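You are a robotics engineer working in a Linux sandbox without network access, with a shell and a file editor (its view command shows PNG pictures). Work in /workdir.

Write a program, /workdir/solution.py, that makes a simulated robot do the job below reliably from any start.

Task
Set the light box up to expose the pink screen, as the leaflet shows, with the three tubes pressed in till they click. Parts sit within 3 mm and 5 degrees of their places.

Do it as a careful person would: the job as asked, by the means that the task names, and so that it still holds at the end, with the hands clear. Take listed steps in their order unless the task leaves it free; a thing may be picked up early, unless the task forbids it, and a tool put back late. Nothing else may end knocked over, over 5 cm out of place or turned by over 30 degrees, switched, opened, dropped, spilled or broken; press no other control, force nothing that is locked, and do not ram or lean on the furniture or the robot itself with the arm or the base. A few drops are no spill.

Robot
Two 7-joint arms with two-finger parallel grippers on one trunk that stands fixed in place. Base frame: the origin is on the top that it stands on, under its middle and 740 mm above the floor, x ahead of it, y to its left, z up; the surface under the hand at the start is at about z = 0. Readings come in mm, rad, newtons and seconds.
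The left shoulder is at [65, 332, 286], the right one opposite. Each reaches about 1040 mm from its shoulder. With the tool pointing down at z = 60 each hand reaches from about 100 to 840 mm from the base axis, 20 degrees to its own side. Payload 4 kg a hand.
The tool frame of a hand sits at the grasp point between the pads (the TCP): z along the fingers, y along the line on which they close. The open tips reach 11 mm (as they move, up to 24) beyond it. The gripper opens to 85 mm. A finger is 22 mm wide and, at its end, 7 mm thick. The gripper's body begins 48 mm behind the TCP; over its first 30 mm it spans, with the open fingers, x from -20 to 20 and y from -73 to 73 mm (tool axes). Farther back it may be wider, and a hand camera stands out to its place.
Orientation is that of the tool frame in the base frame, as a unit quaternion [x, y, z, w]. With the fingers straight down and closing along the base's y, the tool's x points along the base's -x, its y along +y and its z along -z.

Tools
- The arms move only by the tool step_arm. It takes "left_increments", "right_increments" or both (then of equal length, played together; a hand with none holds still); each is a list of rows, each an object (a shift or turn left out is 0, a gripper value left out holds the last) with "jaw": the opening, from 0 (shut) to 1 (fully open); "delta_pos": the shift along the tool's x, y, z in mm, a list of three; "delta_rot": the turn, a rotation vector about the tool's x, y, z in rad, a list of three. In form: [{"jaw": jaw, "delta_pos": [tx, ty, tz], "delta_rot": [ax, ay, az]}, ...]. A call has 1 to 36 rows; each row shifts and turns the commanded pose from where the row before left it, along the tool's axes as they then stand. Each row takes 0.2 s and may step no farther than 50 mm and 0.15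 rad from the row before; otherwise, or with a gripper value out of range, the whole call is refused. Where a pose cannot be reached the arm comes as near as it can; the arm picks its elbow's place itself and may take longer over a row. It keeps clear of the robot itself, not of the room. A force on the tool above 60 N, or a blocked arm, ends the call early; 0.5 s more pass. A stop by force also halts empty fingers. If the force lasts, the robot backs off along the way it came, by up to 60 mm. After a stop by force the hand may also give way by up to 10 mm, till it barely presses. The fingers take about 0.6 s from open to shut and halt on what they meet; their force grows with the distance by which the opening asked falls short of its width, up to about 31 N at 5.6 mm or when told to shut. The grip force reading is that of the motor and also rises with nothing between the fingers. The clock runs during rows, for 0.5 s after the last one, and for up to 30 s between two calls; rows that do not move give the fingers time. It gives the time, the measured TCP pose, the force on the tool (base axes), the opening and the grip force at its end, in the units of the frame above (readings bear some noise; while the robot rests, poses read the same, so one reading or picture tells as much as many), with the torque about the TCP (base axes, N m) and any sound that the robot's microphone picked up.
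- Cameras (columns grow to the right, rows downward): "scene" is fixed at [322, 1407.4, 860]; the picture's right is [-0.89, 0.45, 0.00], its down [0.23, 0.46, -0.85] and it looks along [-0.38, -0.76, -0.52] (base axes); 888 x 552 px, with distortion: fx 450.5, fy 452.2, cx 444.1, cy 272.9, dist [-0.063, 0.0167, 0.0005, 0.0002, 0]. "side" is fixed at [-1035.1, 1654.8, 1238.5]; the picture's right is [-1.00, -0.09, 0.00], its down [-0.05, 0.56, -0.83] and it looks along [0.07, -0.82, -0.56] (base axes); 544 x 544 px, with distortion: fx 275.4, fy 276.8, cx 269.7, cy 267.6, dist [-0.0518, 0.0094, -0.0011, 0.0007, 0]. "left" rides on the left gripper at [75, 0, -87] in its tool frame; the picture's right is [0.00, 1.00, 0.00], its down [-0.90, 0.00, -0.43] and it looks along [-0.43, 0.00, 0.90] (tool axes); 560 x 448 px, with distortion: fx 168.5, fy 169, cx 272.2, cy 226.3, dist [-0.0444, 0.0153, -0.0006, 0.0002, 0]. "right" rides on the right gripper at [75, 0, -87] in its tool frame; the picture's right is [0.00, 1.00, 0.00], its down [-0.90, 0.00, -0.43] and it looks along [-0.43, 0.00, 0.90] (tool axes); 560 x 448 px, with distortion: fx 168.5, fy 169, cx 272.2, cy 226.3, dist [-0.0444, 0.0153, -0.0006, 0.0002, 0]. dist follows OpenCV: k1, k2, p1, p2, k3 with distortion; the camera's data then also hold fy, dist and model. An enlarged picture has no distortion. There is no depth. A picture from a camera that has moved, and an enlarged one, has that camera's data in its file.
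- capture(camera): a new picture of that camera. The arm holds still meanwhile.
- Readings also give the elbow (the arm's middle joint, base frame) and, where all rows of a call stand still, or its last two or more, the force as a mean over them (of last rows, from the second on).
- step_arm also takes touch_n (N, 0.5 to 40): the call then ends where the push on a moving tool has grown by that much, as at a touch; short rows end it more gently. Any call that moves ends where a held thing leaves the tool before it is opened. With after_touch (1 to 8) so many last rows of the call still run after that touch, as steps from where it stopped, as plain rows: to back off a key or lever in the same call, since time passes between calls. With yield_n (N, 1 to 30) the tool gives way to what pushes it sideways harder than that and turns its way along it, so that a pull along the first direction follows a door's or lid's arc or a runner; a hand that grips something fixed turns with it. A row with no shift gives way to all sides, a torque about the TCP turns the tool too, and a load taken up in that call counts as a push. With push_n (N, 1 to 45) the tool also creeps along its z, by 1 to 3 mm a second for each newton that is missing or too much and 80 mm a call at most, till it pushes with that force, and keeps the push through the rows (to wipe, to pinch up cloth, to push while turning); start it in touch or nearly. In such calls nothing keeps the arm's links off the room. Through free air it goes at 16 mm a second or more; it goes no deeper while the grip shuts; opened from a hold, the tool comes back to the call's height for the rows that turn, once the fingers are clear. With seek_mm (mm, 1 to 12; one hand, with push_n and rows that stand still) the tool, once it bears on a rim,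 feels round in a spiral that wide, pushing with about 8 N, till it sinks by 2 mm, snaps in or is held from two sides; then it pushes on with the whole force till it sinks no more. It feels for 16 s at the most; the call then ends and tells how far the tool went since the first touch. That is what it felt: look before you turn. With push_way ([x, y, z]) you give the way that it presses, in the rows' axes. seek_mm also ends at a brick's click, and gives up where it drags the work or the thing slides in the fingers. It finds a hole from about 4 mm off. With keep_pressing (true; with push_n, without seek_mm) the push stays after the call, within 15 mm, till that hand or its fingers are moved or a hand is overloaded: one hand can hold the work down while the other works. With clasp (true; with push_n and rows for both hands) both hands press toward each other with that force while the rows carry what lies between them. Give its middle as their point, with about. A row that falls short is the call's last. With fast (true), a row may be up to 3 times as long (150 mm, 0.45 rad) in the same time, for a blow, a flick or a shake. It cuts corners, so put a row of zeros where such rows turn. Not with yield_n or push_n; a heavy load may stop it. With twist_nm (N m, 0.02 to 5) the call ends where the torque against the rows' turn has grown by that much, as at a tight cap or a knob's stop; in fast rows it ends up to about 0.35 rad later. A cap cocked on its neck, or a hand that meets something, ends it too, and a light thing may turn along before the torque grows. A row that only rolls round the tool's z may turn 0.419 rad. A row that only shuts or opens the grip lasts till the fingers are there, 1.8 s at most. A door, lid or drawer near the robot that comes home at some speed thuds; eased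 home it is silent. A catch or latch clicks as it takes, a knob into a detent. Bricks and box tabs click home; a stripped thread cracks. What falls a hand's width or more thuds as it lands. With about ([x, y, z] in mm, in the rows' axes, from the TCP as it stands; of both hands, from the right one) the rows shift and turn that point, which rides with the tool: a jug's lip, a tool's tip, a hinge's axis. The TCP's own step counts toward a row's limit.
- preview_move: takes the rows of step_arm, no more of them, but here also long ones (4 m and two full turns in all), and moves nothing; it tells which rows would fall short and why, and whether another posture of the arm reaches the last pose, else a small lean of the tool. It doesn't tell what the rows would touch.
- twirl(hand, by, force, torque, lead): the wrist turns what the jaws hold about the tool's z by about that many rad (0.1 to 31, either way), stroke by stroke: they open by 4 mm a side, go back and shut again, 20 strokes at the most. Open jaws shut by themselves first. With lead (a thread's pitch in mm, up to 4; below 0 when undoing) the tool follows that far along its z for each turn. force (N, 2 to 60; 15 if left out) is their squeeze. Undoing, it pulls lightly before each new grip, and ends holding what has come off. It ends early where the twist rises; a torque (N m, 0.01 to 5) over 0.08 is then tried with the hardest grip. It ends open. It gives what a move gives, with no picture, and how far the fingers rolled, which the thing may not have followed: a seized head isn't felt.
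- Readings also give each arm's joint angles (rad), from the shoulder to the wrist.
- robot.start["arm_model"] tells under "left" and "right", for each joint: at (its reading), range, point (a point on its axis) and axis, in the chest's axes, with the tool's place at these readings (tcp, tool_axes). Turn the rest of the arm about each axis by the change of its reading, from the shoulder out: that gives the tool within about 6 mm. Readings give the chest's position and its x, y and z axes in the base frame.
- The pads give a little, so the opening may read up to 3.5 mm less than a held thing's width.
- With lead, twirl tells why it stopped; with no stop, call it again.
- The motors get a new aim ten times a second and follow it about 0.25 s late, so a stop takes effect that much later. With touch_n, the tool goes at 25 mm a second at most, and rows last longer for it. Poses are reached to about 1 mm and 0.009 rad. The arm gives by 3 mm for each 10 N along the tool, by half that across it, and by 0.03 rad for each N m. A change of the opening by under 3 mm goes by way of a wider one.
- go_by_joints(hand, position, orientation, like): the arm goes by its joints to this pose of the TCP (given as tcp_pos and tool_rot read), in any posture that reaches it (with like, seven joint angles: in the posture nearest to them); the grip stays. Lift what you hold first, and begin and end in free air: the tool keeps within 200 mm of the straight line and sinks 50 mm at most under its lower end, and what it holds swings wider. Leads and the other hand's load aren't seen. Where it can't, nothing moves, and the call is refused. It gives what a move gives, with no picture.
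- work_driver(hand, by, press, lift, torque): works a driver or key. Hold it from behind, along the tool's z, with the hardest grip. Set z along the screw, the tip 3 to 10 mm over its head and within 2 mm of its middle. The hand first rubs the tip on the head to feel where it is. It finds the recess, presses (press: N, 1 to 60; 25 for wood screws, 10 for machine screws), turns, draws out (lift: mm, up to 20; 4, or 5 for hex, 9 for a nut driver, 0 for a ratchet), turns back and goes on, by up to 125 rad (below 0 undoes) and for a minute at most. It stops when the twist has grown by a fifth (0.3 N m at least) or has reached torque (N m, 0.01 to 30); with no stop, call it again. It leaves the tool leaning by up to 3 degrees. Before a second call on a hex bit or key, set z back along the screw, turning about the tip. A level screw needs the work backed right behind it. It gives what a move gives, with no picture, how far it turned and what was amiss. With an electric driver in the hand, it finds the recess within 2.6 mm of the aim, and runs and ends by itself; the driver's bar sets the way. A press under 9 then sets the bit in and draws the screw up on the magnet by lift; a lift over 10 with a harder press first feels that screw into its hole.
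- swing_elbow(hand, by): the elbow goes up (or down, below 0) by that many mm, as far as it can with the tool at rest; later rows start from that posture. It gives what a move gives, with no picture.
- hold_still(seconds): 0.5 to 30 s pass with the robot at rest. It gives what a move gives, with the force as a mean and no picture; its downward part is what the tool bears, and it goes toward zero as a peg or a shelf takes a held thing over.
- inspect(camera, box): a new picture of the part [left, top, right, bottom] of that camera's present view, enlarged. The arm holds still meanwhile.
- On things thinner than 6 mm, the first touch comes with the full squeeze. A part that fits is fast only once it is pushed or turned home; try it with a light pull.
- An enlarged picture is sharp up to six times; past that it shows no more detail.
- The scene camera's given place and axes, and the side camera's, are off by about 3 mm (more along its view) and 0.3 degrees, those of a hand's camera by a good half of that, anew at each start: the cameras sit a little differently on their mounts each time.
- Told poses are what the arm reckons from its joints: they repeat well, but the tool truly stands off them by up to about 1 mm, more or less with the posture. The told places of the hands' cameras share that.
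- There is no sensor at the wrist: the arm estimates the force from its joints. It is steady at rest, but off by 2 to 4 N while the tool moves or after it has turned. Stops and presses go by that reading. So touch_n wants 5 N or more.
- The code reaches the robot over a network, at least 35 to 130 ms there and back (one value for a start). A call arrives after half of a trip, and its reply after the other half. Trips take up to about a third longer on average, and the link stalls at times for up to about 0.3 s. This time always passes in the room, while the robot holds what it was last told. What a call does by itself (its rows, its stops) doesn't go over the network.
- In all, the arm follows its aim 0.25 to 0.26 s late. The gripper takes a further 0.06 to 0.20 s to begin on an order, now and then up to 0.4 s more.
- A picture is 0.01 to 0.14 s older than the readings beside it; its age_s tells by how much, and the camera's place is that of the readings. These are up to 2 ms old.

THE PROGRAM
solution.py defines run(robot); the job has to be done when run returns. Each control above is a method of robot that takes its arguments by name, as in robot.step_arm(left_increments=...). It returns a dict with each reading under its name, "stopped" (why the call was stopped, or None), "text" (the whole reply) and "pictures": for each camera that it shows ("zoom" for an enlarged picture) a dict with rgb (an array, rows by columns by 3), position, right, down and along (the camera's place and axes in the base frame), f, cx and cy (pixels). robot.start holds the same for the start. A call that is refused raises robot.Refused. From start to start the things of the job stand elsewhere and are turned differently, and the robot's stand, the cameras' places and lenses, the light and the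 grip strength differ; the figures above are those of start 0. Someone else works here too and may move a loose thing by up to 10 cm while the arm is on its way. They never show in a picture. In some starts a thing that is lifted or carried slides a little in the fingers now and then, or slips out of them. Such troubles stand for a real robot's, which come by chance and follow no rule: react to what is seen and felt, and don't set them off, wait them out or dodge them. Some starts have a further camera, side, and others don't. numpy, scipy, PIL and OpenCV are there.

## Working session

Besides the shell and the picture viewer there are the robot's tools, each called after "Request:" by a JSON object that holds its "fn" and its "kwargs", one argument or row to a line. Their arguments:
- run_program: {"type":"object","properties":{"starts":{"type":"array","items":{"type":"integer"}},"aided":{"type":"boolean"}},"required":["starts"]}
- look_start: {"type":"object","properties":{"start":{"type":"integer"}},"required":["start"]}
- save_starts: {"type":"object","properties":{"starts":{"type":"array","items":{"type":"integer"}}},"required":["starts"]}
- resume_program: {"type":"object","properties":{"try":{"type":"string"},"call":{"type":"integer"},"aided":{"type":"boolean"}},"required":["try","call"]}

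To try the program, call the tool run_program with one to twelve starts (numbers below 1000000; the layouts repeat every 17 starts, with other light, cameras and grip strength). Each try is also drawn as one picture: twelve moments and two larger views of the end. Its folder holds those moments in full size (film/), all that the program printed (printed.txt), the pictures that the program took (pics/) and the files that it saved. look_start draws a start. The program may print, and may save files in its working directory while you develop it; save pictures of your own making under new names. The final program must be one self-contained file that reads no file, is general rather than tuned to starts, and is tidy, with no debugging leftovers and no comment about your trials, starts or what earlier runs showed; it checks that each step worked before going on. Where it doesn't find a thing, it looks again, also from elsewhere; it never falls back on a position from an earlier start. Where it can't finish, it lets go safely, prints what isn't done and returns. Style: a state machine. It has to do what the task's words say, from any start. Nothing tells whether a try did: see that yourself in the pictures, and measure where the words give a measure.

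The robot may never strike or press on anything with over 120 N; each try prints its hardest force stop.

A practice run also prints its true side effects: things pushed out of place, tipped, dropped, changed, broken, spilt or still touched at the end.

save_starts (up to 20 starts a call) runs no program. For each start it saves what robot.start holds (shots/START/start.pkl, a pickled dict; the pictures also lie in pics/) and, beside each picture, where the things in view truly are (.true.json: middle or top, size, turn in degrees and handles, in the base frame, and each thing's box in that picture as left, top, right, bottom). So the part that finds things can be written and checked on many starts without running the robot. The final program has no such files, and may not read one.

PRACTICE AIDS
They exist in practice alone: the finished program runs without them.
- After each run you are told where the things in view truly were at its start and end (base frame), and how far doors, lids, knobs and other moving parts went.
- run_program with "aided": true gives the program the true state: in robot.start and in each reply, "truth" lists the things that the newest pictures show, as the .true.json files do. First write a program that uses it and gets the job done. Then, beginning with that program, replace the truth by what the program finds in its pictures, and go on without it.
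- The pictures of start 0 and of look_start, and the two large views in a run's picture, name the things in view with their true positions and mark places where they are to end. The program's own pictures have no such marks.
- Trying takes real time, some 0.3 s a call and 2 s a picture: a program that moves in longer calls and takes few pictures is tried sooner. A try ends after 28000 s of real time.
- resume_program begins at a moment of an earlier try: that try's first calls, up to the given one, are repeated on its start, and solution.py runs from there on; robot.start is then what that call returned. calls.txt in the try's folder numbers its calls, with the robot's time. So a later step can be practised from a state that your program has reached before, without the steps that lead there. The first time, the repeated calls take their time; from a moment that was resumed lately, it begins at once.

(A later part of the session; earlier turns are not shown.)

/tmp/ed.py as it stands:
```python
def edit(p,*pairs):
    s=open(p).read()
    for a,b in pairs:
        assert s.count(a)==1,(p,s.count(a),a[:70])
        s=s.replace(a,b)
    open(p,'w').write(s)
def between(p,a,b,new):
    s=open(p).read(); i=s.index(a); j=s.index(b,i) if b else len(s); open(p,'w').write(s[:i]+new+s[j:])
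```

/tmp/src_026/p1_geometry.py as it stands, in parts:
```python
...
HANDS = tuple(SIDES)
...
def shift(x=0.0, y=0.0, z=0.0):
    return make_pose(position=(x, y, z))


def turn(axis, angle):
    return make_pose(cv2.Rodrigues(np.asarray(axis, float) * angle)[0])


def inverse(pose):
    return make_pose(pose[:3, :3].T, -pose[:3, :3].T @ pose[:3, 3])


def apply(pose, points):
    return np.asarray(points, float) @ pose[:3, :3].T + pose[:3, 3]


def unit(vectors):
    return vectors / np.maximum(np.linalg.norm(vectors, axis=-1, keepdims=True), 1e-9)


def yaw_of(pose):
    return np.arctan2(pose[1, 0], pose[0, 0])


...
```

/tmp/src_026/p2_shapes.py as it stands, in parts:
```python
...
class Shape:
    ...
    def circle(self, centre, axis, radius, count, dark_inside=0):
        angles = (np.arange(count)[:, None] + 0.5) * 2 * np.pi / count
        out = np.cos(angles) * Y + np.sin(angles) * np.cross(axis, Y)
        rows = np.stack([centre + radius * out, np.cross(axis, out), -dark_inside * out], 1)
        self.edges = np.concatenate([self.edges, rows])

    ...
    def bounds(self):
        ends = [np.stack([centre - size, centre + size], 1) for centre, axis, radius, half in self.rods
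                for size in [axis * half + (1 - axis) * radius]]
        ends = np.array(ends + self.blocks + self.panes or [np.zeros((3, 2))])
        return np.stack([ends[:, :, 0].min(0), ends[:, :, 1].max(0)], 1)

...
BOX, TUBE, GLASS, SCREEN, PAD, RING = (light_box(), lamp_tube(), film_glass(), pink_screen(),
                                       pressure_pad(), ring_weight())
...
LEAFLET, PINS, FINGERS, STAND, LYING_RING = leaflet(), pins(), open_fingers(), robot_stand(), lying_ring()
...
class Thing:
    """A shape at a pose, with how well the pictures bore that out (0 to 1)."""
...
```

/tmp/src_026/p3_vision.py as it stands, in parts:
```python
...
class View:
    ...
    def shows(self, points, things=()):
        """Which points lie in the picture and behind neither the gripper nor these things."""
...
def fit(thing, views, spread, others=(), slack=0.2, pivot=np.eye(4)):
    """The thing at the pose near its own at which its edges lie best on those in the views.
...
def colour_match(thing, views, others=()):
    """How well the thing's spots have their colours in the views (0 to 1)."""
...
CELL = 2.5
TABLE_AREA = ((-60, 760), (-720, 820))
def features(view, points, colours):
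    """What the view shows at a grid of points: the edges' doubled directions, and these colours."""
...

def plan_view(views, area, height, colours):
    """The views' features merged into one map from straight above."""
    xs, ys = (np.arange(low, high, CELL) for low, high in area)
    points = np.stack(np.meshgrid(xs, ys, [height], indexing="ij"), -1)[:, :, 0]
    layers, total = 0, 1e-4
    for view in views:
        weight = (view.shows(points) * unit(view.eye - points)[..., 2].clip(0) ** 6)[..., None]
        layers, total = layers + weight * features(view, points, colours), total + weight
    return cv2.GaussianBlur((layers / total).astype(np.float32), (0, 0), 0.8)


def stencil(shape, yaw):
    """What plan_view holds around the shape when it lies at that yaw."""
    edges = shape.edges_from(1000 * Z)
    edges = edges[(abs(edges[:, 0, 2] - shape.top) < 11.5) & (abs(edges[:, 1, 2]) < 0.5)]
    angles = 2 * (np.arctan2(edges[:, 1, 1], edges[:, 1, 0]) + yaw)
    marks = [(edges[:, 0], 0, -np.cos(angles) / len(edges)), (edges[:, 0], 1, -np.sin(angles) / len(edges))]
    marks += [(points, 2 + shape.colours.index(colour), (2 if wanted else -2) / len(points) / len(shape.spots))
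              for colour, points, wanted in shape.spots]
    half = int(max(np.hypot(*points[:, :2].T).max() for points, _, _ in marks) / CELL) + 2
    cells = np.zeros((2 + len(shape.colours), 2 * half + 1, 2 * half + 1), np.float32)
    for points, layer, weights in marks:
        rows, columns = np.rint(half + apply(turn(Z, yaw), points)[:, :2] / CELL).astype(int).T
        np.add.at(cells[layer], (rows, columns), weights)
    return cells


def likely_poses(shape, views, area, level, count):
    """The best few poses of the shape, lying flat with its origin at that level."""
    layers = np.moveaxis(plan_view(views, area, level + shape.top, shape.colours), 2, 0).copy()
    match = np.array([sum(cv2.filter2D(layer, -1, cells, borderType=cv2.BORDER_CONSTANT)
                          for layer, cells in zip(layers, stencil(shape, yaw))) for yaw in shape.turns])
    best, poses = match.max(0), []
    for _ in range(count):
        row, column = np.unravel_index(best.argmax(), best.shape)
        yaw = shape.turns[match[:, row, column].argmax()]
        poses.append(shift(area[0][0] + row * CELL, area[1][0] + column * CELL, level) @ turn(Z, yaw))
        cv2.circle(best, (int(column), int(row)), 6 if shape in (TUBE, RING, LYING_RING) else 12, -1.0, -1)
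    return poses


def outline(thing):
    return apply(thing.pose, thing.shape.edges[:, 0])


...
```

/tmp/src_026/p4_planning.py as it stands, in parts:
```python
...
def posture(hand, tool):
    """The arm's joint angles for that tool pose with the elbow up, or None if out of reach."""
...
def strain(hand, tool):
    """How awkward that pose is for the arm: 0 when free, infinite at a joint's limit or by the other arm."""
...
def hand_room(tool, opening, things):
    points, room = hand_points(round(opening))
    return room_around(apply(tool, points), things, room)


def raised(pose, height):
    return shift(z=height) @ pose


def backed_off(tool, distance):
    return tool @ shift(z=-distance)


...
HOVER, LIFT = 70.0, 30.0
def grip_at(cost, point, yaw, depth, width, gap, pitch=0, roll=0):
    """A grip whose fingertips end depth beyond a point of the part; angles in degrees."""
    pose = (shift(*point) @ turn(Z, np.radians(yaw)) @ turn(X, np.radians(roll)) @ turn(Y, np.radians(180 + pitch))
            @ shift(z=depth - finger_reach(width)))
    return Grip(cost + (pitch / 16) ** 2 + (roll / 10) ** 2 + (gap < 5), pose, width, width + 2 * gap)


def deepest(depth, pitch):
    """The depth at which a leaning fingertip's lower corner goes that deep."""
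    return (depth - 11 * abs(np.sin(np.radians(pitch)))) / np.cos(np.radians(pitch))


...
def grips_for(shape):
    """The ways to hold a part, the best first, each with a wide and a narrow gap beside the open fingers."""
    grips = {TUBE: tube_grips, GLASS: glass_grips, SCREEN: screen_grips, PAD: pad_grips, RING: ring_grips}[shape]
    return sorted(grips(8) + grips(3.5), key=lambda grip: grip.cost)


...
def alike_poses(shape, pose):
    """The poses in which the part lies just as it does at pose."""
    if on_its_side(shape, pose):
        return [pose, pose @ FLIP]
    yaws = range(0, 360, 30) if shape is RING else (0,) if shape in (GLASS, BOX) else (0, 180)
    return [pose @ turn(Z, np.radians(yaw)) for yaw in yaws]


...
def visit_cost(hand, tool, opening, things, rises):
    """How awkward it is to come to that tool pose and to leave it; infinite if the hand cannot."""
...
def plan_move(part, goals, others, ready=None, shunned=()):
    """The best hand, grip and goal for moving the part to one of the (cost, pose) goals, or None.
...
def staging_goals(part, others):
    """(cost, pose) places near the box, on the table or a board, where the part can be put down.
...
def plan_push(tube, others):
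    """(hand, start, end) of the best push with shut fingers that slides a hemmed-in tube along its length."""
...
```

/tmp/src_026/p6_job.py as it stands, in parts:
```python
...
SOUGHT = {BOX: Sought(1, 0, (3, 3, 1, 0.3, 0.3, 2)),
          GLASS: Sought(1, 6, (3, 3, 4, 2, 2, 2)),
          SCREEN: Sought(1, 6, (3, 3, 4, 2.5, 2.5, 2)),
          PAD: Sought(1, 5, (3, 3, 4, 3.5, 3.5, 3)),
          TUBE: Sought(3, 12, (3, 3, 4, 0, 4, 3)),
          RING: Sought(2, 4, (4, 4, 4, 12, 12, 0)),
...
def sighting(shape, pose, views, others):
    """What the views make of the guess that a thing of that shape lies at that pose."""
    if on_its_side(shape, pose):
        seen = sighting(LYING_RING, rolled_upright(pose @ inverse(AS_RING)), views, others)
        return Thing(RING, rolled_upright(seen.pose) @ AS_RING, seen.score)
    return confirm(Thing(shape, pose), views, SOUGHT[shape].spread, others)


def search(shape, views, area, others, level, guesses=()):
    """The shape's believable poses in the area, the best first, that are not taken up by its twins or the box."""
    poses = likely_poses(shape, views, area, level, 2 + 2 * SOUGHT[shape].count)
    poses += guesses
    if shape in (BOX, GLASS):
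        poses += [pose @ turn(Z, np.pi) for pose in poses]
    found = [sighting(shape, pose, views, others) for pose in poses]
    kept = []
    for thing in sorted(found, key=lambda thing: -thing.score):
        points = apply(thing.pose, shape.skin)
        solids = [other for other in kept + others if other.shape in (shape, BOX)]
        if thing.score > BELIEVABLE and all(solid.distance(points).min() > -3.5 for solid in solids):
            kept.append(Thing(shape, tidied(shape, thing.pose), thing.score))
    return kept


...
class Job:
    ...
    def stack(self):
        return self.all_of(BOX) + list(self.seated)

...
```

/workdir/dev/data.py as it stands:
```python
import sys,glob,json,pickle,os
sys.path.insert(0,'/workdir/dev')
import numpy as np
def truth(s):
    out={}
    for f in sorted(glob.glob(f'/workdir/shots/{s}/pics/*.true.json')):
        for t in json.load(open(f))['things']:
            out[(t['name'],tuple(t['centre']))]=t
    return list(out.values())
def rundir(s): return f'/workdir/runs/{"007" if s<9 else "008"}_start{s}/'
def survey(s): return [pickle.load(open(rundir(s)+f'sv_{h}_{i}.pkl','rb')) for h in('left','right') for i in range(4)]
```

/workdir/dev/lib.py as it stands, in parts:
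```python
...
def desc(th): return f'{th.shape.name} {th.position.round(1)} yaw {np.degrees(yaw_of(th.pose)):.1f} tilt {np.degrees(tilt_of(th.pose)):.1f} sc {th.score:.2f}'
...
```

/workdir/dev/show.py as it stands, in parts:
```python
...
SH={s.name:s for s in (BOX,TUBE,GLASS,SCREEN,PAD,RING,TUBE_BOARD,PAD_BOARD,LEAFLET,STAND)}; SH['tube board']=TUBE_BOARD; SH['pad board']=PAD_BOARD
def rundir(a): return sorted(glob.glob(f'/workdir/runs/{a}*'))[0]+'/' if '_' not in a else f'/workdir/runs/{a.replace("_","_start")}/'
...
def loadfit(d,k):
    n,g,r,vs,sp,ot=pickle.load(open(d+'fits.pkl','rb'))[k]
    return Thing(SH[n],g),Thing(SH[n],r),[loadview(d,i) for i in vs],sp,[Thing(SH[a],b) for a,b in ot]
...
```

View /tmp/show.png

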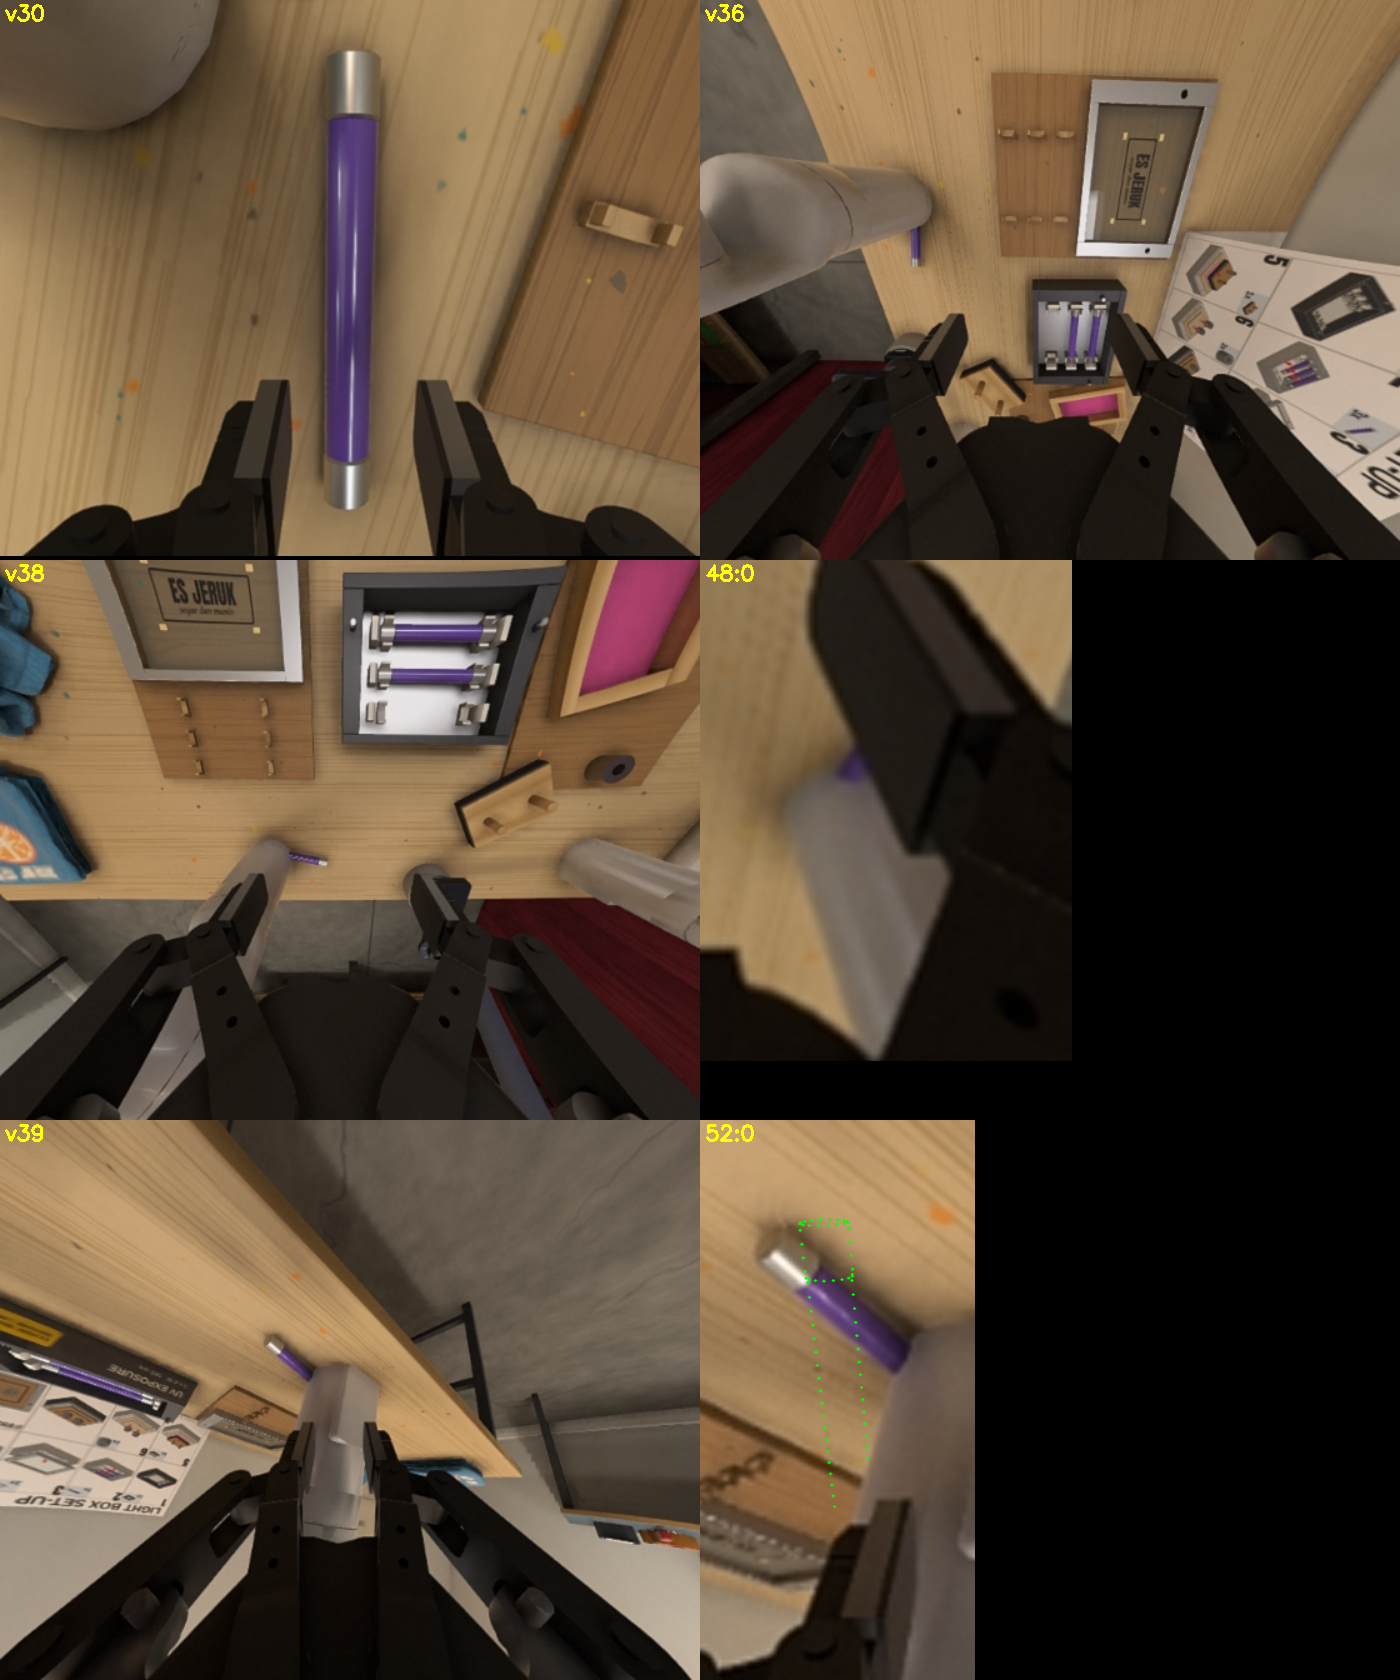

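View /workdir/runs/026_start25/film.png

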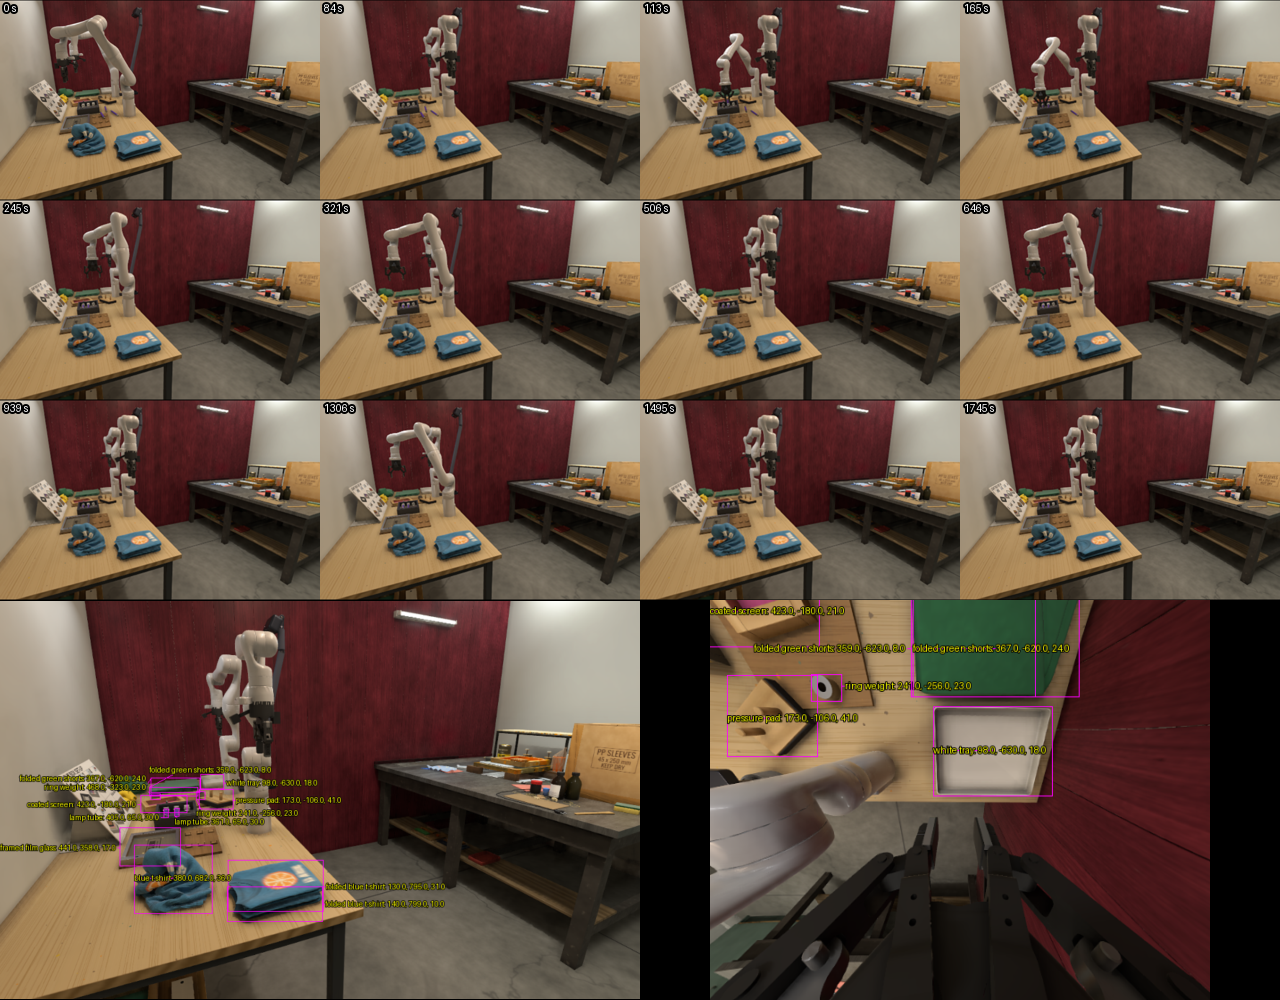

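```bash
cd /workdir; cat dev/lib.py | head -70; cat > /tmp/d25.py <<'E'
import sys; sys.path.insert(0,'/workdir/dev')
from show import *
np.set_printoptions(suppress=True,precision=1)
d=rundir('026_25')
for k in (47,58):
    g,r,vs,sp,ot=loadfit(d,k)
    true=shift(71,284,7.5)@turn(Z,np.radians(77))
    print([o.shape.name for o in ot])
    for p in likely_poses(TUBE,vs,TABLE_AREA,12,8):
        t=sighting(TUBE,p,vs,ot); print(p[:3,3],round(np.degrees(yaw_of(p))),'->',desc(t))
    t=sighting(TUBE,true,vs,ot); print('true',desc(t))
    for v in vs:
        f=fit(Thing(TUBE,true),[v],(1,1,1,0,1,1),ot); print(v.eye,round(v.shows(outline(f),ot).mean(),2),desc(f),round(colour_match(f,[v],ot),2))
E
python /tmp/d25.py
```

```text
import sys,glob,pickle,time
sys.path.insert(0,'/workdir/dev')
from data import *
for _f in sorted(glob.glob('/workdir/src/p*.py')): exec(compile(open(_f).read(),_f,'exec'))
NAMES={'light box':BOX,'lamp tube':TUBE,'framed film glass':GLASS,'coated screen':SCREEN,'pressure pad':PAD,'ring weight':RING,'tube board':TUBE_BOARD,'pad board':PAD_BOARD,'light box leaflet':LEAFLET}
def toolof(p):
    h=p['hand']; st=p['state']
    return make_pose(Rotation.from_quat(st[h+'_tool_rot']).as_matrix(),st[h+'_tcp_pos'])
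def survey_views(s):
    ps=survey(s); M={h:calibrate_mount([p for p in ps if p['hand']==h]) for h in HANDS}
    return [View(p,toolof(p),M[p['hand']],p['state'][p['hand']+'_width']) for p in ps],M
def true_things(T):
    out=[]
    for t in T:
        sh=NAMES.get(t['name'])
        if sh is None: continue
        c=np.array(t['centre'],float)
        if sh is not TUBE: c[2]-=np.ceil(t['size'][2]/2)
        th=Thing(sh,shift(*c)@turn(Z,np.radians(t['yaw']))); th.t=t; out.append(th)
    return out
def draw(view,things,others=(),scale=2,img=None):
    im=cv2.resize(view.rgb[:,:,::-1],None,fx=scale,fy=scale,interpolation=cv2.INTER_CUBIC) if img is None else img
    for th in things:
        e=th.shape.edges_from(apply(inverse(th.pose),view.eye)); P=apply(th.pose,e[:,0]); ok=view.shows(P,[*things,*others])
        for u in view.pixels(P[ok]): cv2.circle(im,tuple(np.rint(((u+0.5)*scale-0.5)*16).astype(int).tolist()),14,(0,255,0),-1,cv2.LINE_AA,4)
    return im
def desc(th): return f'{th.shape.name} {th.position.round(1)} yaw {np.degrees(yaw_of(th.pose)):.1f} tilt {np.degrees(tilt_of(th.pose)):.1f} sc {th.score:.2f}'
def closeups(s,key,run='009'):
    d=f'/workdir/runs/{run}_start{s}/'
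    allw=[pickle.load(open(f,'rb')) for f in sorted(glob.glob(d+'cl_*.pkl'))]
    M={h:calibrate_mount([p for p in allw if p['hand']==h][:8]) for h in HANDS}
    ps=[pickle.load(open(f,'rb')) for f in sorted(glob.glob(d+f'clz_{key}_*.pkl'))+sorted(glob.glob(f'/workdir/runs/010_start{s}/clz_{key}_*.pkl'))]
    return [View(p,toolof(p),M[p['hand']],85) for p in ps]
def detect_all(views):
    SP={BOX:(3,3,1.5,0.5,0.5,2),TUBE:(3,3,4,0,4,3),GLASS:(3,3,4,1.5,1.5,2),SCREEN:(3,3,4,2,2,2),PAD:(3,3,4,3,3,3),RING:(3,3,4,10,10,0),TUBE_BOARD:(4,4,.5,.1,.1,2),PAD_BOARD:(4,4,.5,.1,.1,2),LEAFLET:(8,8,.5,.1,.1,2)}
    return SP
def world(s):
    f=f'/tmp/world{s}.pkl'
    if not os.path.exists(f):
        views,M=survey_views(s); SP=detect_all(views); out=[]
        for t in true_things(truth(s)):
            k=confirm(t,views,SP[t.shape]); p=k.pose
            if t.shape is TUBE: p=rolled_upright(p); p[2,3]=max(p[2,3],8)
            else:
                if t.t['tilt']==0: p=t.pose
            out.append((t.t['name'],p))
        pickle.dump(out,open(f,'wb'))
    return [Thing(NAMES[n],p) for n,p in pickle.load(open(f,'rb'))]+[Thing(STAND,np.eye(4))]
['stand', 'light box', 'tube', 'tube', 'leaflet', 'film glass', 'screen', 'pad']
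[365.   62.5  12. ] 92 -> tube [364.6  61.9  13.3] yaw 90.4 tilt 0.9 sc 0.00
[410.   62.5  12. ] 92 -> tube [410.6  63.7  12.6] yaw 90.1 tilt 1.6 sc 0.00
[365.  80.  12.] 92 -> tube [364.8  77.9  12.3] yaw 89.9 tilt 1.3 sc 0.00
[410.  80.  12.] 92 -> tube [410.   78.3  14.5] yaw 89.9 tilt 0.6 sc 0.00
[365.  45.  12.] 92 -> tube [364.9  44.8  13.2] yaw 90.6 tilt 0.7 sc 0.00
[412.5  47.5  12. ] 92 -> tube [412.3  48.1  13.1] yaw 91.0 tilt 1.5 sc 0.00
[410.   32.5  12. ] 88 -> tube [409.9  33.4  12.9] yaw 89.0 tilt 0.2 sc 0.00
[412.5  95.   12. ] 88 -> tube [412.1  94.5  11.5] yaw 89.2 tilt 2.5 sc 0.00
true tube [ 70.1 284.1   7.6] yaw 76.3 tilt 0.9 sc 0.59
[ 292.4 -156.8  377.4] 0.0 tube [ 71.  284.    7.5] yaw 77.0 tilt 0.0 sc 0.00 0.49
[ 292.5 -356.1  377. ] 0.0 tube [ 71.  284.    7.5] yaw 77.0 tilt 0.0 sc 0.00 0.49
[ 292.3 -556.4  377.5] 0.0 tube [ 71.  284.    7.5] yaw 77.0 tilt 0.0 sc 0.00 0.49
[ 276.1 -187.   377.8] 0.5 tube [ 71.5 284.    7.2] yaw 77.4 tilt 0.2 sc 0.64 0.86
[291.6 155.3 378.5] 0.5 tube [ 70.3 283.7   7.8] yaw 76.2 tilt 0.3 sc 0.71 0.79
[290.3 355.6 379.4] 0.5 tube [ 70.2 284.5   7.8] yaw 77.0 tilt 0.2 sc 0.74 0.88
[290.5 555.9 378.9] 0.0 tube [ 71.  284.    7.5] yaw 77.0 tilt 0.0 sc 0.00 0.49
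[275.5 189.7 378.8] 0.5 tube [ 70.8 283.9   7.6] yaw 77.2 tilt 0.1 sc 0.75 0.85
['stand', 'light box', 'tube', 'tube', 'leaflet', 'film glass', 'screen', 'pad']
[405.  70.  12.] 88 -> tube [404.7  68.9  12.2] yaw 89.6 tilt 0.4 sc 0.00
[357.5  70.   12. ] 92 -> tube [359.6  71.2  11.9] yaw 90.6 tilt 1.5 sc 0.00
[405.   52.5  12. ] 92 -> tube [405.8  51.9  12.7] yaw 90.2 tilt 0.2 sc 0.00
[360.  55.  12.] 92 -> tube [358.5  54.9  12.5] yaw 89.7 tilt 0.2 sc 0.00
[402.5  85.   12. ] 92 -> tube [404.1  87.9  13.2] yaw 90.7 tilt 1.3 sc 0.00
[360.  85.  12.] 88 -> tube [358.9  87.2  14.1] yaw 89.2 tilt 1.3 sc 0.00
[357.5  40.   12. ] 88 -> tube [357.5  39.8  15.6] yaw 89.0 tilt 3.0 sc 0.00
[402.5  37.5  12. ] 88 -> tube [405.9  37.9  11.5] yaw 90.3 tilt 0.1 sc 0.00
true tube [ 68.7 284.4   6. ] yaw 77.0 tilt 0.4 sc 0.41
[420.7  35.9 379.3] 0.17 tube [ 71.  284.    7.5] yaw 77.0 tilt 0.0 sc 0.00 0.49
[420.7 235.5 379.3] 0.5 tube [ 70.5 284.4   7.9] yaw 76.6 tilt 0.2 sc 0.73 0.63
[420.8 435.7 378.6] 0.5 tube [ 70.2 284.7   7.8] yaw 76.7 tilt 0.2 sc 0.71 0.77
[405.8  69.4 379.2] 0.27 tube [ 71.2 283.9   7.3] yaw 77.2 tilt 0.1 sc 0.34 0.52
[422.4 -36.6 377.3] 0.5 tube [ 71.6 283.6   6.7] yaw 77.5 tilt 0.6 sc 0.67 0.64
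[ 422.5 -236.1  377.8] 0.0 tube [ 71.  284.    7.5] yaw 77.0 tilt 0.0 sc 0.00 0.49
[ 423.1 -436.1  377.5] 0.0 tube [ 71.  284.    7.5] yaw 77.0 tilt 0.0 sc 0.00 0.49
[406.6 -67.1 377.1] 0.48 tube [ 71.7 284.2   7.1] yaw 77.6 tilt 0.4 sc 0.66 0.67
```

```bash
cd /workdir; python - <<'E'
import sys; sys.path.insert(0,'dev')
from ed import *
between('src/p3_vision.py','def plan_view','def stencil','''def plan_view(views, points, colours):
    """The views' features at a level grid of points, merged into one map."""
    layers, total = 0, 1e-4
    for view in views:
        weight = (view.shows(points) * unit(view.eye - points)[..., 2].clip(0) ** 6)[..., None]
        layers, total = layers + weight * features(view, points, colours), total + weight
    return cv2.GaussianBlur((layers / total).astype(np.float32), (0, 0), 0.8)


''')
between('src/p3_vision.py','def likely_poses','def outline','''def likely_poses(shape, views, area, level, count, taken=()):
    """The best few poses of the shape, lying flat with its origin at that level.

    Places that the shape covers at the poses taken, or at those already chosen, count less.
    """
    def covered(pose):
        return (np.abs(apply(inverse(pose), points)[..., :2]) < shape.bounds[:2, 1] + 8).all(-1)

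    xs, ys = (np.arange(low, high, CELL) for low, high in area)
    points = np.stack(np.meshgrid(xs, ys, [level], indexing="ij"), -1)[:, :, 0]
    layers = np.moveaxis(plan_view(views, points + shape.top * Z, shape.colours), 2, 0).copy()
    match = np.array([sum(cv2.filter2D(layer, -1, cells, borderType=cv2.BORDER_CONSTANT)
                          for layer, cells in zip(layers, stencil(shape, yaw))) for yaw in shape.turns])
    best, poses = match.max(0), []
    for pose in taken:
        best[covered(pose)] *= 0.4
    for _ in range(count):
        row, column = np.unravel_index(best.argmax(), best.shape)
        poses.append(shift(*points[row, column]) @ turn(Z, shape.turns[match[:, row, column].argmax()]))
        best[covered(poses[-1])] *= 0.75
        cv2.circle(best, (int(column), int(row)), 6 if shape in (TUBE, RING, LYING_RING) else 12, -1.0, -1)
    return poses


''')
edit('src/p6_job.py',
("""    poses = likely_poses(shape, views, area, level, 2 + 2 * SOUGHT[shape].count)
    poses += guesses
""","""    twins = [other.pose for other in others if other.shape is shape]
    poses = likely_poses(shape, views, area, level, 2 + 2 * SOUGHT[shape].count, twins) + list(guesses)
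"""))
E
cat > /tmp/d25.py <<'E'
import sys; sys.path.insert(0,'/workdir/dev')
from show import *
np.set_printoptions(suppress=True,precision=1)
d=rundir('026_25')
F=pickle.load(open(d+'fits.pkl','rb'))
ks=[k for k,f in enumerate(F) if f[0]=='tube' and k>41 and len(f[3])==8][:8:2]
for k in ks:
    g,r,vs,sp,ot=loadfit(d,k)
    tw=[o.pose for o in ot if o.shape is TUBE]
    print(k)
    for p in likely_poses(TUBE,vs,TABLE_AREA,12,8,tw):
        t=sighting(TUBE,p,vs,ot); print('  ',p[:3,3],round(np.degrees(yaw_of(p))),'->',desc(t))
E
python /tmp/d25.py; cat /tmp/t2.py
```

```text
47
   [ 75.  282.5  12. ] 72 -> tube [ 72.5 283.7  11.5] yaw 74.2 tilt 4.2 sc 0.59
   [422.5  62.5  12. ] 108 -> tube [422.4  62.3  12.7] yaw 108.3 tilt 0.3 sc 0.06
   [ 62.5 240.   12. ] 76 -> tube [ 62.5 239.9  11.9] yaw 76.7 tilt 0.6 sc 0.22
   [365.   62.5  12. ] 92 -> tube [364.6  61.9  13.3] yaw 90.4 tilt 0.9 sc 0.00
   [422.5 115.   12. ] 68 -> tube [425.8 114.2  14.5] yaw 70.5 tilt 2.0 sc 0.06
   [387.5  72.5  12. ] 124 -> tube [387.6  71.7  18.2] yaw 122.1 tilt 2.3 sc 0.08
   [442.5  87.5  12. ] 92 -> tube [441.3  87.8   8.9] yaw 90.7 tilt 0.8 sc 0.00
   [115. 710.  12.] 0 -> tube [113.6 707.1  21.1] yaw 2.6 tilt 5.1 sc 0.09
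58
   [ 75.  282.5  12. ] 72 -> tube [ 71.8 284.    9.1] yaw 73.9 tilt 3.1 sc 0.39
   [ 62.5 242.5  12. ] 68 -> tube [ 60.2 240.9   8. ] yaw 72.3 tilt 5.3 sc 0.16
   [405.  70.  12.] 88 -> tube [404.7  68.9  12.2] yaw 89.6 tilt 0.4 sc 0.00
   [357.5  70.   12. ] 92 -> tube [359.6  71.2  11.9] yaw 90.6 tilt 1.5 sc 0.00
   [212.5 -82.5  12. ] 120 -> tube [211.  -84.4  13.5] yaw 121.6 tilt 0.6 sc 0.00
   [ 75. 230.  12.] 100 -> tube [ 74.1 230.   13.5] yaw 99.6 tilt 0.6 sc 0.07
   [ 517.5 -560.    12. ] 88 -> tube [ 516.1 -562.1   13.9] yaw 87.8 tilt 0.6 sc 0.11
   [380.   67.5  12. ] 128 -> tube [377.7  70.1  13.5] yaw 128.2 tilt 3.0 sc 0.06
69
   [ 75.  282.5  12. ] 72 -> tube [ 73.4 284.3  12.5] yaw 74.4 tilt 3.8 sc 0.54
   [ 70.  267.5  12. ] 72 -> tube [ 67.6 266.    9.5] yaw 73.7 tilt 4.6 sc 0.34
   [407.5  67.5  12. ] 92 -> tube [407.1  65.8  15.2] yaw 90.5 tilt 2.0 sc 0.00
   [362.5  67.5  12. ] 88 -> tube [361.3  68.2  12.3] yaw 89.1 tilt 0.4 sc 0.00
   [362.5 405.   12. ] 88 -> tube [363.2 407.7   3.5] yaw 88.5 tilt 1.4 sc 0.00
   [385.  70.  12.] 124 -> tube [389.7  71.7  13.2] yaw 121.3 tilt 0.4 sc 0.07
   [422.5 105.   12. ] 64 -> tube [421.4 103.9  11. ] yaw 66.1 tilt 0.6 sc 0.07
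   [ 515. -585.   12.] 88 -> tube [ 515.7 -585.3   10.3] yaw 89.9 tilt 5.0 sc 0.13
80
   [ 75.  282.5  12. ] 72 -> tube [ 72.8 284.   11.6] yaw 74.2 tilt 4.2 sc 0.55
   [422.5  57.5  12. ] 108 -> tube [417.8  59.2  10.8] yaw 102.3 tilt 2.3 sc 0.15
   [ 62.5 240.   12. ] 76 -> tube [ 62.5 239.9  11.9] yaw 76.4 tilt 0.3 sc 0.21
   [422.5 110.   12. ] 68 -> tube [422.9 109.7  12.3] yaw 68.4 tilt 0.1 sc 0.06
   [365.   62.5  12. ] 92 -> tube [365.   62.4  12.8] yaw 90.0 tilt 0.1 sc 0.00
   [387.5  72.5  12. ] 124 -> tube [388.4  71.3  17.4] yaw 122.2 tilt 3.5 sc 0.09
   [442.5  87.5  12. ] 92 -> tube [440.8  88.5  10.2] yaw 90.9 tilt 1.8 sc 0.00
   [147.5 710.   12. ] 0 -> tube [153.  705.3  19.7] yaw 1.4 tilt 6.2 sc 0.11
import sys; sys.path.insert(0,'/workdir/dev')
from lib import *
SP={BOX:(3,3,1.5,0.5,0.5,2),TUBE:(3,3,4,0,4,3),GLASS:(3,3,4,1.5,1.5,2),SCREEN:(3,3,4,2,2,2),PAD:(3,3,4,3,3,3),RING:(3,3,4,8,8,0),TUBE_BOARD:(4,4,.5,.1,.1,2),PAD_BOARD:(4,4,.5,.1,.1,2),LEAFLET:(8,8,.5,.1,.1,2)}
LV={BOX:0,TUBE:12,GLASS:6,SCREEN:6,PAD:5,RING:4,TUBE_BOARD:0,PAD_BOARD:0,LEAFLET:0}
sel=sys.argv[1].split(',') if len(sys.argv)>1 and sys.argv[1]!='all' else None
for s in (range(17) if len(sys.argv)<3 else eval(sys.argv[2])):
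    views,M=survey_views(s); T=true_things(truth(s)); line=f'{s:2d} '
    for sh in SP:
        if sel and sh.name not in sel: continue
        t=time.time(); tr=[x for x in T if x.shape is sh]
        ps=likely_poses(sh,views,TABLE_AREA,LV[sh],len(tr)+3); t1=time.time()-t
        if sh in(BOX,GLASS): ps=[q for p in ps for q in(p,p@turn(Z,np.pi))]
        c=[confirm(Thing(sh,p),views,SP[sh]) for p in ps]; used=set()
        line+=f'| {sh.name} '
        for x in tr:
            d=[np.linalg.norm((k.position-x.position)[:2])+(0 if sh not in(BOX,GLASS) else 50*(k.pose[:3,0]@x.pose[:3,0]<0)) for k in c]; i=int(np.argmin(d)); k=c[i]
            used|={j for j in range(len(c)) if d[j]<6}
            dy=(np.degrees(yaw_of(k.pose)-yaw_of(x.pose))+90)%180-90
            line+=f'#{i} {k.score:.2f} d{d[i]:.1f} z{k.position[2]-x.position[2]:.1f} '+(f'y{dy:.1f} ' if sh is not RING else '')+(f't{np.degrees(tilt_of(k.pose)):.0f}/{x.t["tilt"]}; ' if sh is not TUBE else f't{abs(np.degrees(k.pose[2,0])):.0f}/{np.degrees((x.t["foot_top_z"][1]-x.t["foot_top_z"][0]-16)/144):.0f}; ')
        line+=f'false {max([k.score for j,k in enumerate(c) if j not in used]+[0]):.2f} '
        if sel: line+=f'({t1:.1f},{time.time()-t:.1f}s)'
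    print(line,flush=True)
```

```bash
cd /workdir; (python /tmp/t2.py "tube,ring,pad,screen,film glass,light box" "range(0,9)" > /tmp/t2a.txt 2>&1 &) ; python /tmp/t2.py "tube,ring,pad,screen,film glass,light box" "range(9,17)" > /tmp/t2b.txt 2>&1; sleep 15; cat /tmp/t2a.txt /tmp/t2b.txt | sed -E 's/\([0-9.,]+s\)//g; s/ z-?[0-9.]+//g; s/ y-?[0-9.]+//g; s/ t[0-9]+\/[-0-9.]+;//g' | cut -c1-330
```

```text
 0 | light box #1 0.82 d0.1 false 0.75 | tube #2 0.72 d0.6 #0 0.69 d0.6 #1 0.69 d1.2 false 0.49 | film glass #1 0.81 d0.4 false 0.32 | screen #0 0.80 d1.0 false 0.50 | pad #0 0.73 d1.1 false 0.14 | ring #0 0.68 d0.8 #1 0.72 d0.2 false 0.26 
 1 | light box #1 0.79 d0.1 false 0.72 | tube #2 0.68 d0.9 #0 0.70 d1.5 #1 0.66 d1.5 false 0.53 | film glass #0 0.82 d0.4 false 0.33 | screen #0 0.80 d0.4 false 0.51 | pad #0 0.63 d3.1 false 0.12 | ring #0 0.70 d4.2 #1 0.62 d4.6 false 0.24 
 2 | light box #1 0.79 d0.7 false 0.72 | tube #2 0.59 d0.3 #1 0.72 d0.2 #0 0.53 d0.5 false 0.46 | film glass #1 0.64 d0.5 false 0.31 | screen #0 0.75 d0.3 false 0.42 | pad #0 0.55 d0.8 false 0.13 | ring #0 0.72 d0.2 #1 0.44 d3.8 false 0.22 
 3 | light box #1 0.74 d0.8 false 0.68 | tube #2 0.59 d0.3 #0 0.67 d0.5 #1 0.58 d1.2 false 0.47 | film glass #1 0.68 d1.7 false 0.31 | screen #0 0.80 d0.2 false 0.40 | pad #0 0.70 d0.8 false 0.21 | ring #0 0.64 d1.0 #1 0.67 d0.6 false 0.22 
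 4 | light box #1 0.77 d1.1 false 0.70 | tube #2 0.59 d1.7 #0 0.63 d1.4 #1 0.65 d0.7 false 0.46 | film glass #1 0.79 d1.3 false 0.28 | screen #0 0.86 d1.5 false 0.53 | pad #0 0.65 d2.8 false 0.18 | ring #1 0.75 d0.5 #0 0.77 d0.4 false 0.23 
 5 | light box #1 0.74 d1.1 false 0.69 | tube #0 0.61 d0.6 #1 0.63 d0.9 #2 0.70 d0.8 false 0.50 | film glass #1 0.68 d0.2 false 0.30 | screen #0 0.72 d1.1 false 0.34 | pad #0 0.59 d2.3 false 0.16 | ring #1 0.66 d1.1 #0 0.72 d2.0 false 0.24 
 6 | light box #1 0.68 d1.8 false 0.62 | tube #1 0.59 d2.3 #2 0.53 d0.6 #0 0.63 d1.8 false 0.43 | film glass #0 0.73 d2.2 false 0.28 | screen #0 0.69 d0.9 false 0.39 | pad #0 0.50 d1.6 false 0.19 | ring #0 0.69 d0.4 #1 0.49 d5.1 false 0.21 
 7 | light box #1 0.74 d1.4 false 0.68 | tube #0 0.63 d0.8 #1 0.68 d0.8 #2 0.46 d0.5 false 0.47 | film glass #0 0.76 d1.0 false 0.32 | screen #0 0.77 d1.7 false 0.38 | pad #0 0.69 d1.0 false 0.26 | ring #1 0.74 d1.3 #0 0.79 d1.3 false 0.23 
 8 | light box #1 0.66 d0.9 false 0.60 | tube #0 0.67 d0.9 #1 0.62 d0.5 #2 0.60 d1.6 false 0.46 | film glass #1 0.79 d1.7 false 0.29 | screen #0 0.77 d1.1 false 0.41 | pad #0 0.51 d3.2 false 0.13 | ring #0 0.54 d0.6 #1 0.51 d1.6 false 0.22 
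 9 | light box #1 0.77 d0.7 false 0.71 | tube #1 0.64 d2.1 #2 0.70 d0.4 #0 0.65 d1.2 false 0.47 | film glass #5 0.80 d1.0 false 0.32 | screen #0 0.81 d0.8 false 0.40 | pad #0 0.66 d1.0 false 0.20 | ring #1 0.72 d0.4 #0 0.77 d0.8 false 0.17 
10 | light box #1 0.73 d1.3 false 0.68 | tube #2 0.52 d0.8 #0 0.53 d2.0 #1 0.59 d0.6 false 0.48 | film glass #1 0.66 d1.2 false 0.28 | screen #0 0.80 d0.5 false 0.40 | pad #0 0.58 d0.3 false 0.18 | ring #1 0.62 d1.7 #0 0.73 d0.2 false 0.18 
11 | light box #1 0.77 d0.3 false 0.70 | tube #0 0.65 d0.4 #1 0.70 d0.9 #2 0.61 d1.0 false 0.49 | film glass #1 0.70 d1.1 false 0.33 | screen #0 0.82 d0.3 false 0.42 | pad #0 0.63 d1.1 false 0.16 | ring #1 0.71 d0.7 #0 0.72 d0.4 false 0.18 
12 | light box #1 0.80 d0.6 false 0.74 | tube #1 0.69 d0.6 #2 0.61 d0.5 #0 0.67 d1.1 false 0.47 | film glass #1 0.79 d0.5 false 0.34 | screen #0 0.78 d1.2 false 0.36 | pad #0 0.64 d1.4 false 0.14 | ring #0 0.78 d0.9 #1 0.77 d1.1 false 0.25 
13 | light box #1 0.77 d0.3 false 0.70 | tube #1 0.62 d0.8 #2 0.49 d0.9 #0 0.66 d1.3 false 0.48 | film glass #1 0.73 d0.9 false 0.35 | screen #0 0.78 d0.2 false 0.43 | pad #0 0.65 d1.1 false 0.13 | ring #1 0.54 d5.2 #0 0.70 d0.7 false 0.24 
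14 | light box #1 0.79 d0.3 false 0.71 | tube #2 0.63 d1.3 #0 0.56 d1.0 #1 0.54 d0.5 false 0.42 | film glass #1 0.65 d0.5 false 0.31 | screen #0 0.74 d0.3 false 0.37 | pad #0 0.51 d1.4 false 0.13 | ring #1 0.68 d1.3 #0 0.68 d0.8 false 0.23 
15 | light box #1 0.73 d0.9 false 0.67 | tube #0 0.49 d0.4 #2 0.62 d0.9 #1 0.62 d0.8 false 0.50 | film glass #1 0.59 d1.3 false 0.26 | screen #0 0.80 d0.6 false 0.41 | pad #0 0.56 d2.5 false 0.18 | ring #1 0.73 d0.4 #0 0.76 d0.7 false 0.21 
16 | light box #1 0.66 d0.8 false 0.61 | tube #2 0.57 d0.8 #1 0.67 d1.2 #0 0.59 d0.7 false 0.45 | film glass #1 0.68 d0.9 false 0.30 | screen #0 0.77 d1.0 false 0.38 | pad #0 0.57 d2.4 false 0.18 | ring #1 0.72 d5.0 #0 0.74 d1.3 false 0.20 
```

```bash
cd /workdir; cat > /tmp/p25.py <<'E'
import sys; sys.path.insert(0,'/workdir/dev')
from show import *
np.set_printoptions(suppress=True,precision=1)
d=rundir('026_25')
W,_=pickle.load(open(d+'world02.pkl','rb'))
W=[Thing(SH[n],p,s) for n,p,s,k in W if not(n=='tube' and k is None)]
box=[t for t in W if t.shape is BOX][0]
def gd(g):
    p=g.pose; z=p[:3,2]; return f'at{(p[:3,3]+z*24).round().astype(int).tolist()} lean{np.degrees(np.arccos(-z[2])):.0f} o{g.opening-g.width:.0f}'
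for x,y,yaw in ((71,284,77),(71,300,77),(100,330,0),(100,320,40),(90,300,120),(90,370,60),(60,375,90),(110,330,90),(100,330,90),(50,20,10),(60,0,90)):
    t=Thing(TUBE,shift(x,y,8)@turn(Z,np.radians(yaw))); t0=time.time()
    goals=[(0,p) for p in alike_poses(TUBE,box.pose@shift(0,-44,30))]
    pl=plan_move(t,goals,W); s='direct'
    if not pl: pl=plan_move(t,staging_goals(t,W),W); s='staging'
    if not pl: s='push '+str(plan_push(t,W) is not None)
    print(x,y,yaw,s,pl and (pl.hand,round(pl.cost,1),gd(pl.grip),pl.goal[:3,3]),f'{time.time()-t0:.1f}s',flush=True)
E
python /tmp/p25.py
```

```text
71 284 77 direct ('left', np.float64(12.3), 'at[-15, -1, 4] lean40 o16', array([317.1,  65.3,  30.6])) 0.5s
71 300 77 push False None 2.4s
100 330 0 direct ('left', np.float64(10.3), 'at[27, 0, 4] lean38 o16', array([317.1,  65.3,  30.6])) 0.3s
100 320 40 staging ('left', np.float64(12.5), 'at[39, 0, 1] lean38 o16', array([170. , 275.3,   8. ])) 1.3s
90 300 120 direct ('left', np.float64(10.3), 'at[-27, 0, 4] lean38 o16', array([317.1,  65.3,  30.6])) 0.4s
90 370 60 direct ('left', np.float64(9.5), 'at[15, 0, 4] lean38 o16', array([317.1,  65.3,  30.6])) 0.3s
60 375 90 direct ('left', np.float64(9.7), 'at[15, 0, 4] lean38 o16', array([317.1,  65.3,  30.6])) 0.3s
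110 330 90 staging ('left', np.float64(15.4), 'at[-53, 0, 1] lean38 o16', array([170. , 275.3,   8. ])) 1.5s
100 330 90 staging ('left', np.float64(16.5), 'at[-53, 0, 1] lean38 o7', array([170. , 275.3,   8. ])) 1.8s
50 20 10 direct ('right', np.float64(2.2), 'at[23, 0, -3] lean12 o16', array([317.1,  65.3,  30.6])) 0.2s
60 0 90 staging ('left', np.float64(10.5), 'at[-63, 0, -3] lean12 o16', array([170. , 125.3,   8. ])) 4.5s
```

```bash
cd /workdir; cat > /tmp/p25b.py <<'E'
exec(open('/tmp/p25.py').read().split('for x,y,yaw')[0])
t=Thing(TUBE,shift(71,300,8)@turn(Z,np.radians(77)))
n=0
for g in grips_for(TUBE):
    tool=t.pose@g.pose
    for h in HANDS:
        c=visit_cost(h,tool,g.opening,[t,*W],LIFT)
        if c<np.inf and n<12: n+=1; print(h,gd(g),round(g.cost,1),round(c,1),posture(h,tool))
print(n)
for x in (-38,-52,-64):
  for yaw in (0,180):
    for pitch in (24,-24,38,-38):
        g=grip_at(0,(x,0,0),yaw,deepest(5.5,pitch),15,8,pitch); tool=t.pose@g.pose
        print(x,yaw,pitch,[round(hand_room(tool,31,[o]),1) for o in W if o.shape is STAND],round(hand_room(tool,31,W),1),[[round(strain(h,p),1) for p in (tool,backed_off(tool,70),raised(tool,30))] for h in HANDS],posture('left',tool))
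E
python /tmp/p25b.py | sed 's/np.float64//g'
```

```text
0
-38 0 24 [-78.2] -78.2 [[inf, inf, inf], [inf, inf, inf]] None
-38 0 -24 [2.5] 2.5 [[inf, inf, inf], [inf, inf, inf]] None
-38 0 38 [-62.9] -62.9 [[inf, inf, inf], [inf, inf, inf]] None
-38 0 -38 [-30.5] -30.5 [[(1.1), (0.1), (1.1)], [inf, inf, inf]] [ 1.7  0.8  0.   2.4  0.1  0.6 -0. ]
-38 180 24 [-36.7] -36.7 [[inf, inf, inf], [inf, inf, inf]] None
-38 180 -24 [-78.2] -78.2 [[inf, inf, inf], [inf, inf, inf]] None
-38 180 38 [-30.5] -30.5 [[inf, inf, inf], [inf, inf, inf]] [1.7 0.8 0.  2.4 0.1 0.6 3.1]
-38 180 -38 [-62.9] -62.9 [[inf, inf, inf], [inf, inf, inf]] None
-52 0 24 [-78.4] -78.4 [[inf, inf, inf], [inf, inf, inf]] None
-52 0 -24 [2.5] 2.5 [[inf, (1.7), inf], [inf, (2.5), inf]] None
-52 0 38 [-73.5] -73.5 [[inf, inf, inf], [inf, inf, inf]] None
-52 0 -38 [-44.2] -44.2 [[(0.7), (0.0), (0.6)], [inf, inf, inf]] [ 1.7  0.8  0.   2.4  0.1  0.6 -0. ]
-52 180 24 [-22.8] -22.8 [[inf, inf, inf], [inf, (2.5), inf]] None
-52 180 -24 [-78.4] -78.4 [[inf, inf, inf], [inf, inf, inf]] None
-52 180 38 [-44.2] -44.2 [[inf, inf, inf], [inf, inf, inf]] [1.7 0.8 0.  2.4 0.1 0.6 3.1]
-52 180 -38 [-73.5] -73.5 [[inf, inf, inf], [inf, inf, inf]] None
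-64 0 24 [-78.4] -78.4 [[inf, inf, inf], [inf, inf, inf]] None
-64 0 -24 [2.5] 2.5 [[inf, (1.2), inf], [inf, (2.0), inf]] None
-64 0 38 [-78.4] -78.4 [[inf, inf, inf], [inf, inf, inf]] None
-64 0 -38 [-55.8] -55.8 [[(0.4), (0.0), (0.3)], [inf, inf, inf]] [1.7 0.8 0.  2.4 0.1 0.7 0. ]
-64 180 24 [-10.8] -10.8 [[inf, inf, inf], [inf, (2.0), inf]] None
-64 180 -24 [-78.4] -78.4 [[inf, inf, inf], [inf, inf, inf]] None
-64 180 38 [-55.8] -55.8 [[inf, inf, inf], [inf, inf, inf]] [ 1.7  0.8  0.   2.4  0.1  0.7 -3.1]
-64 180 -38 [-78.4] -78.4 [[inf, inf, inf], [inf, inf, inf]] None
```

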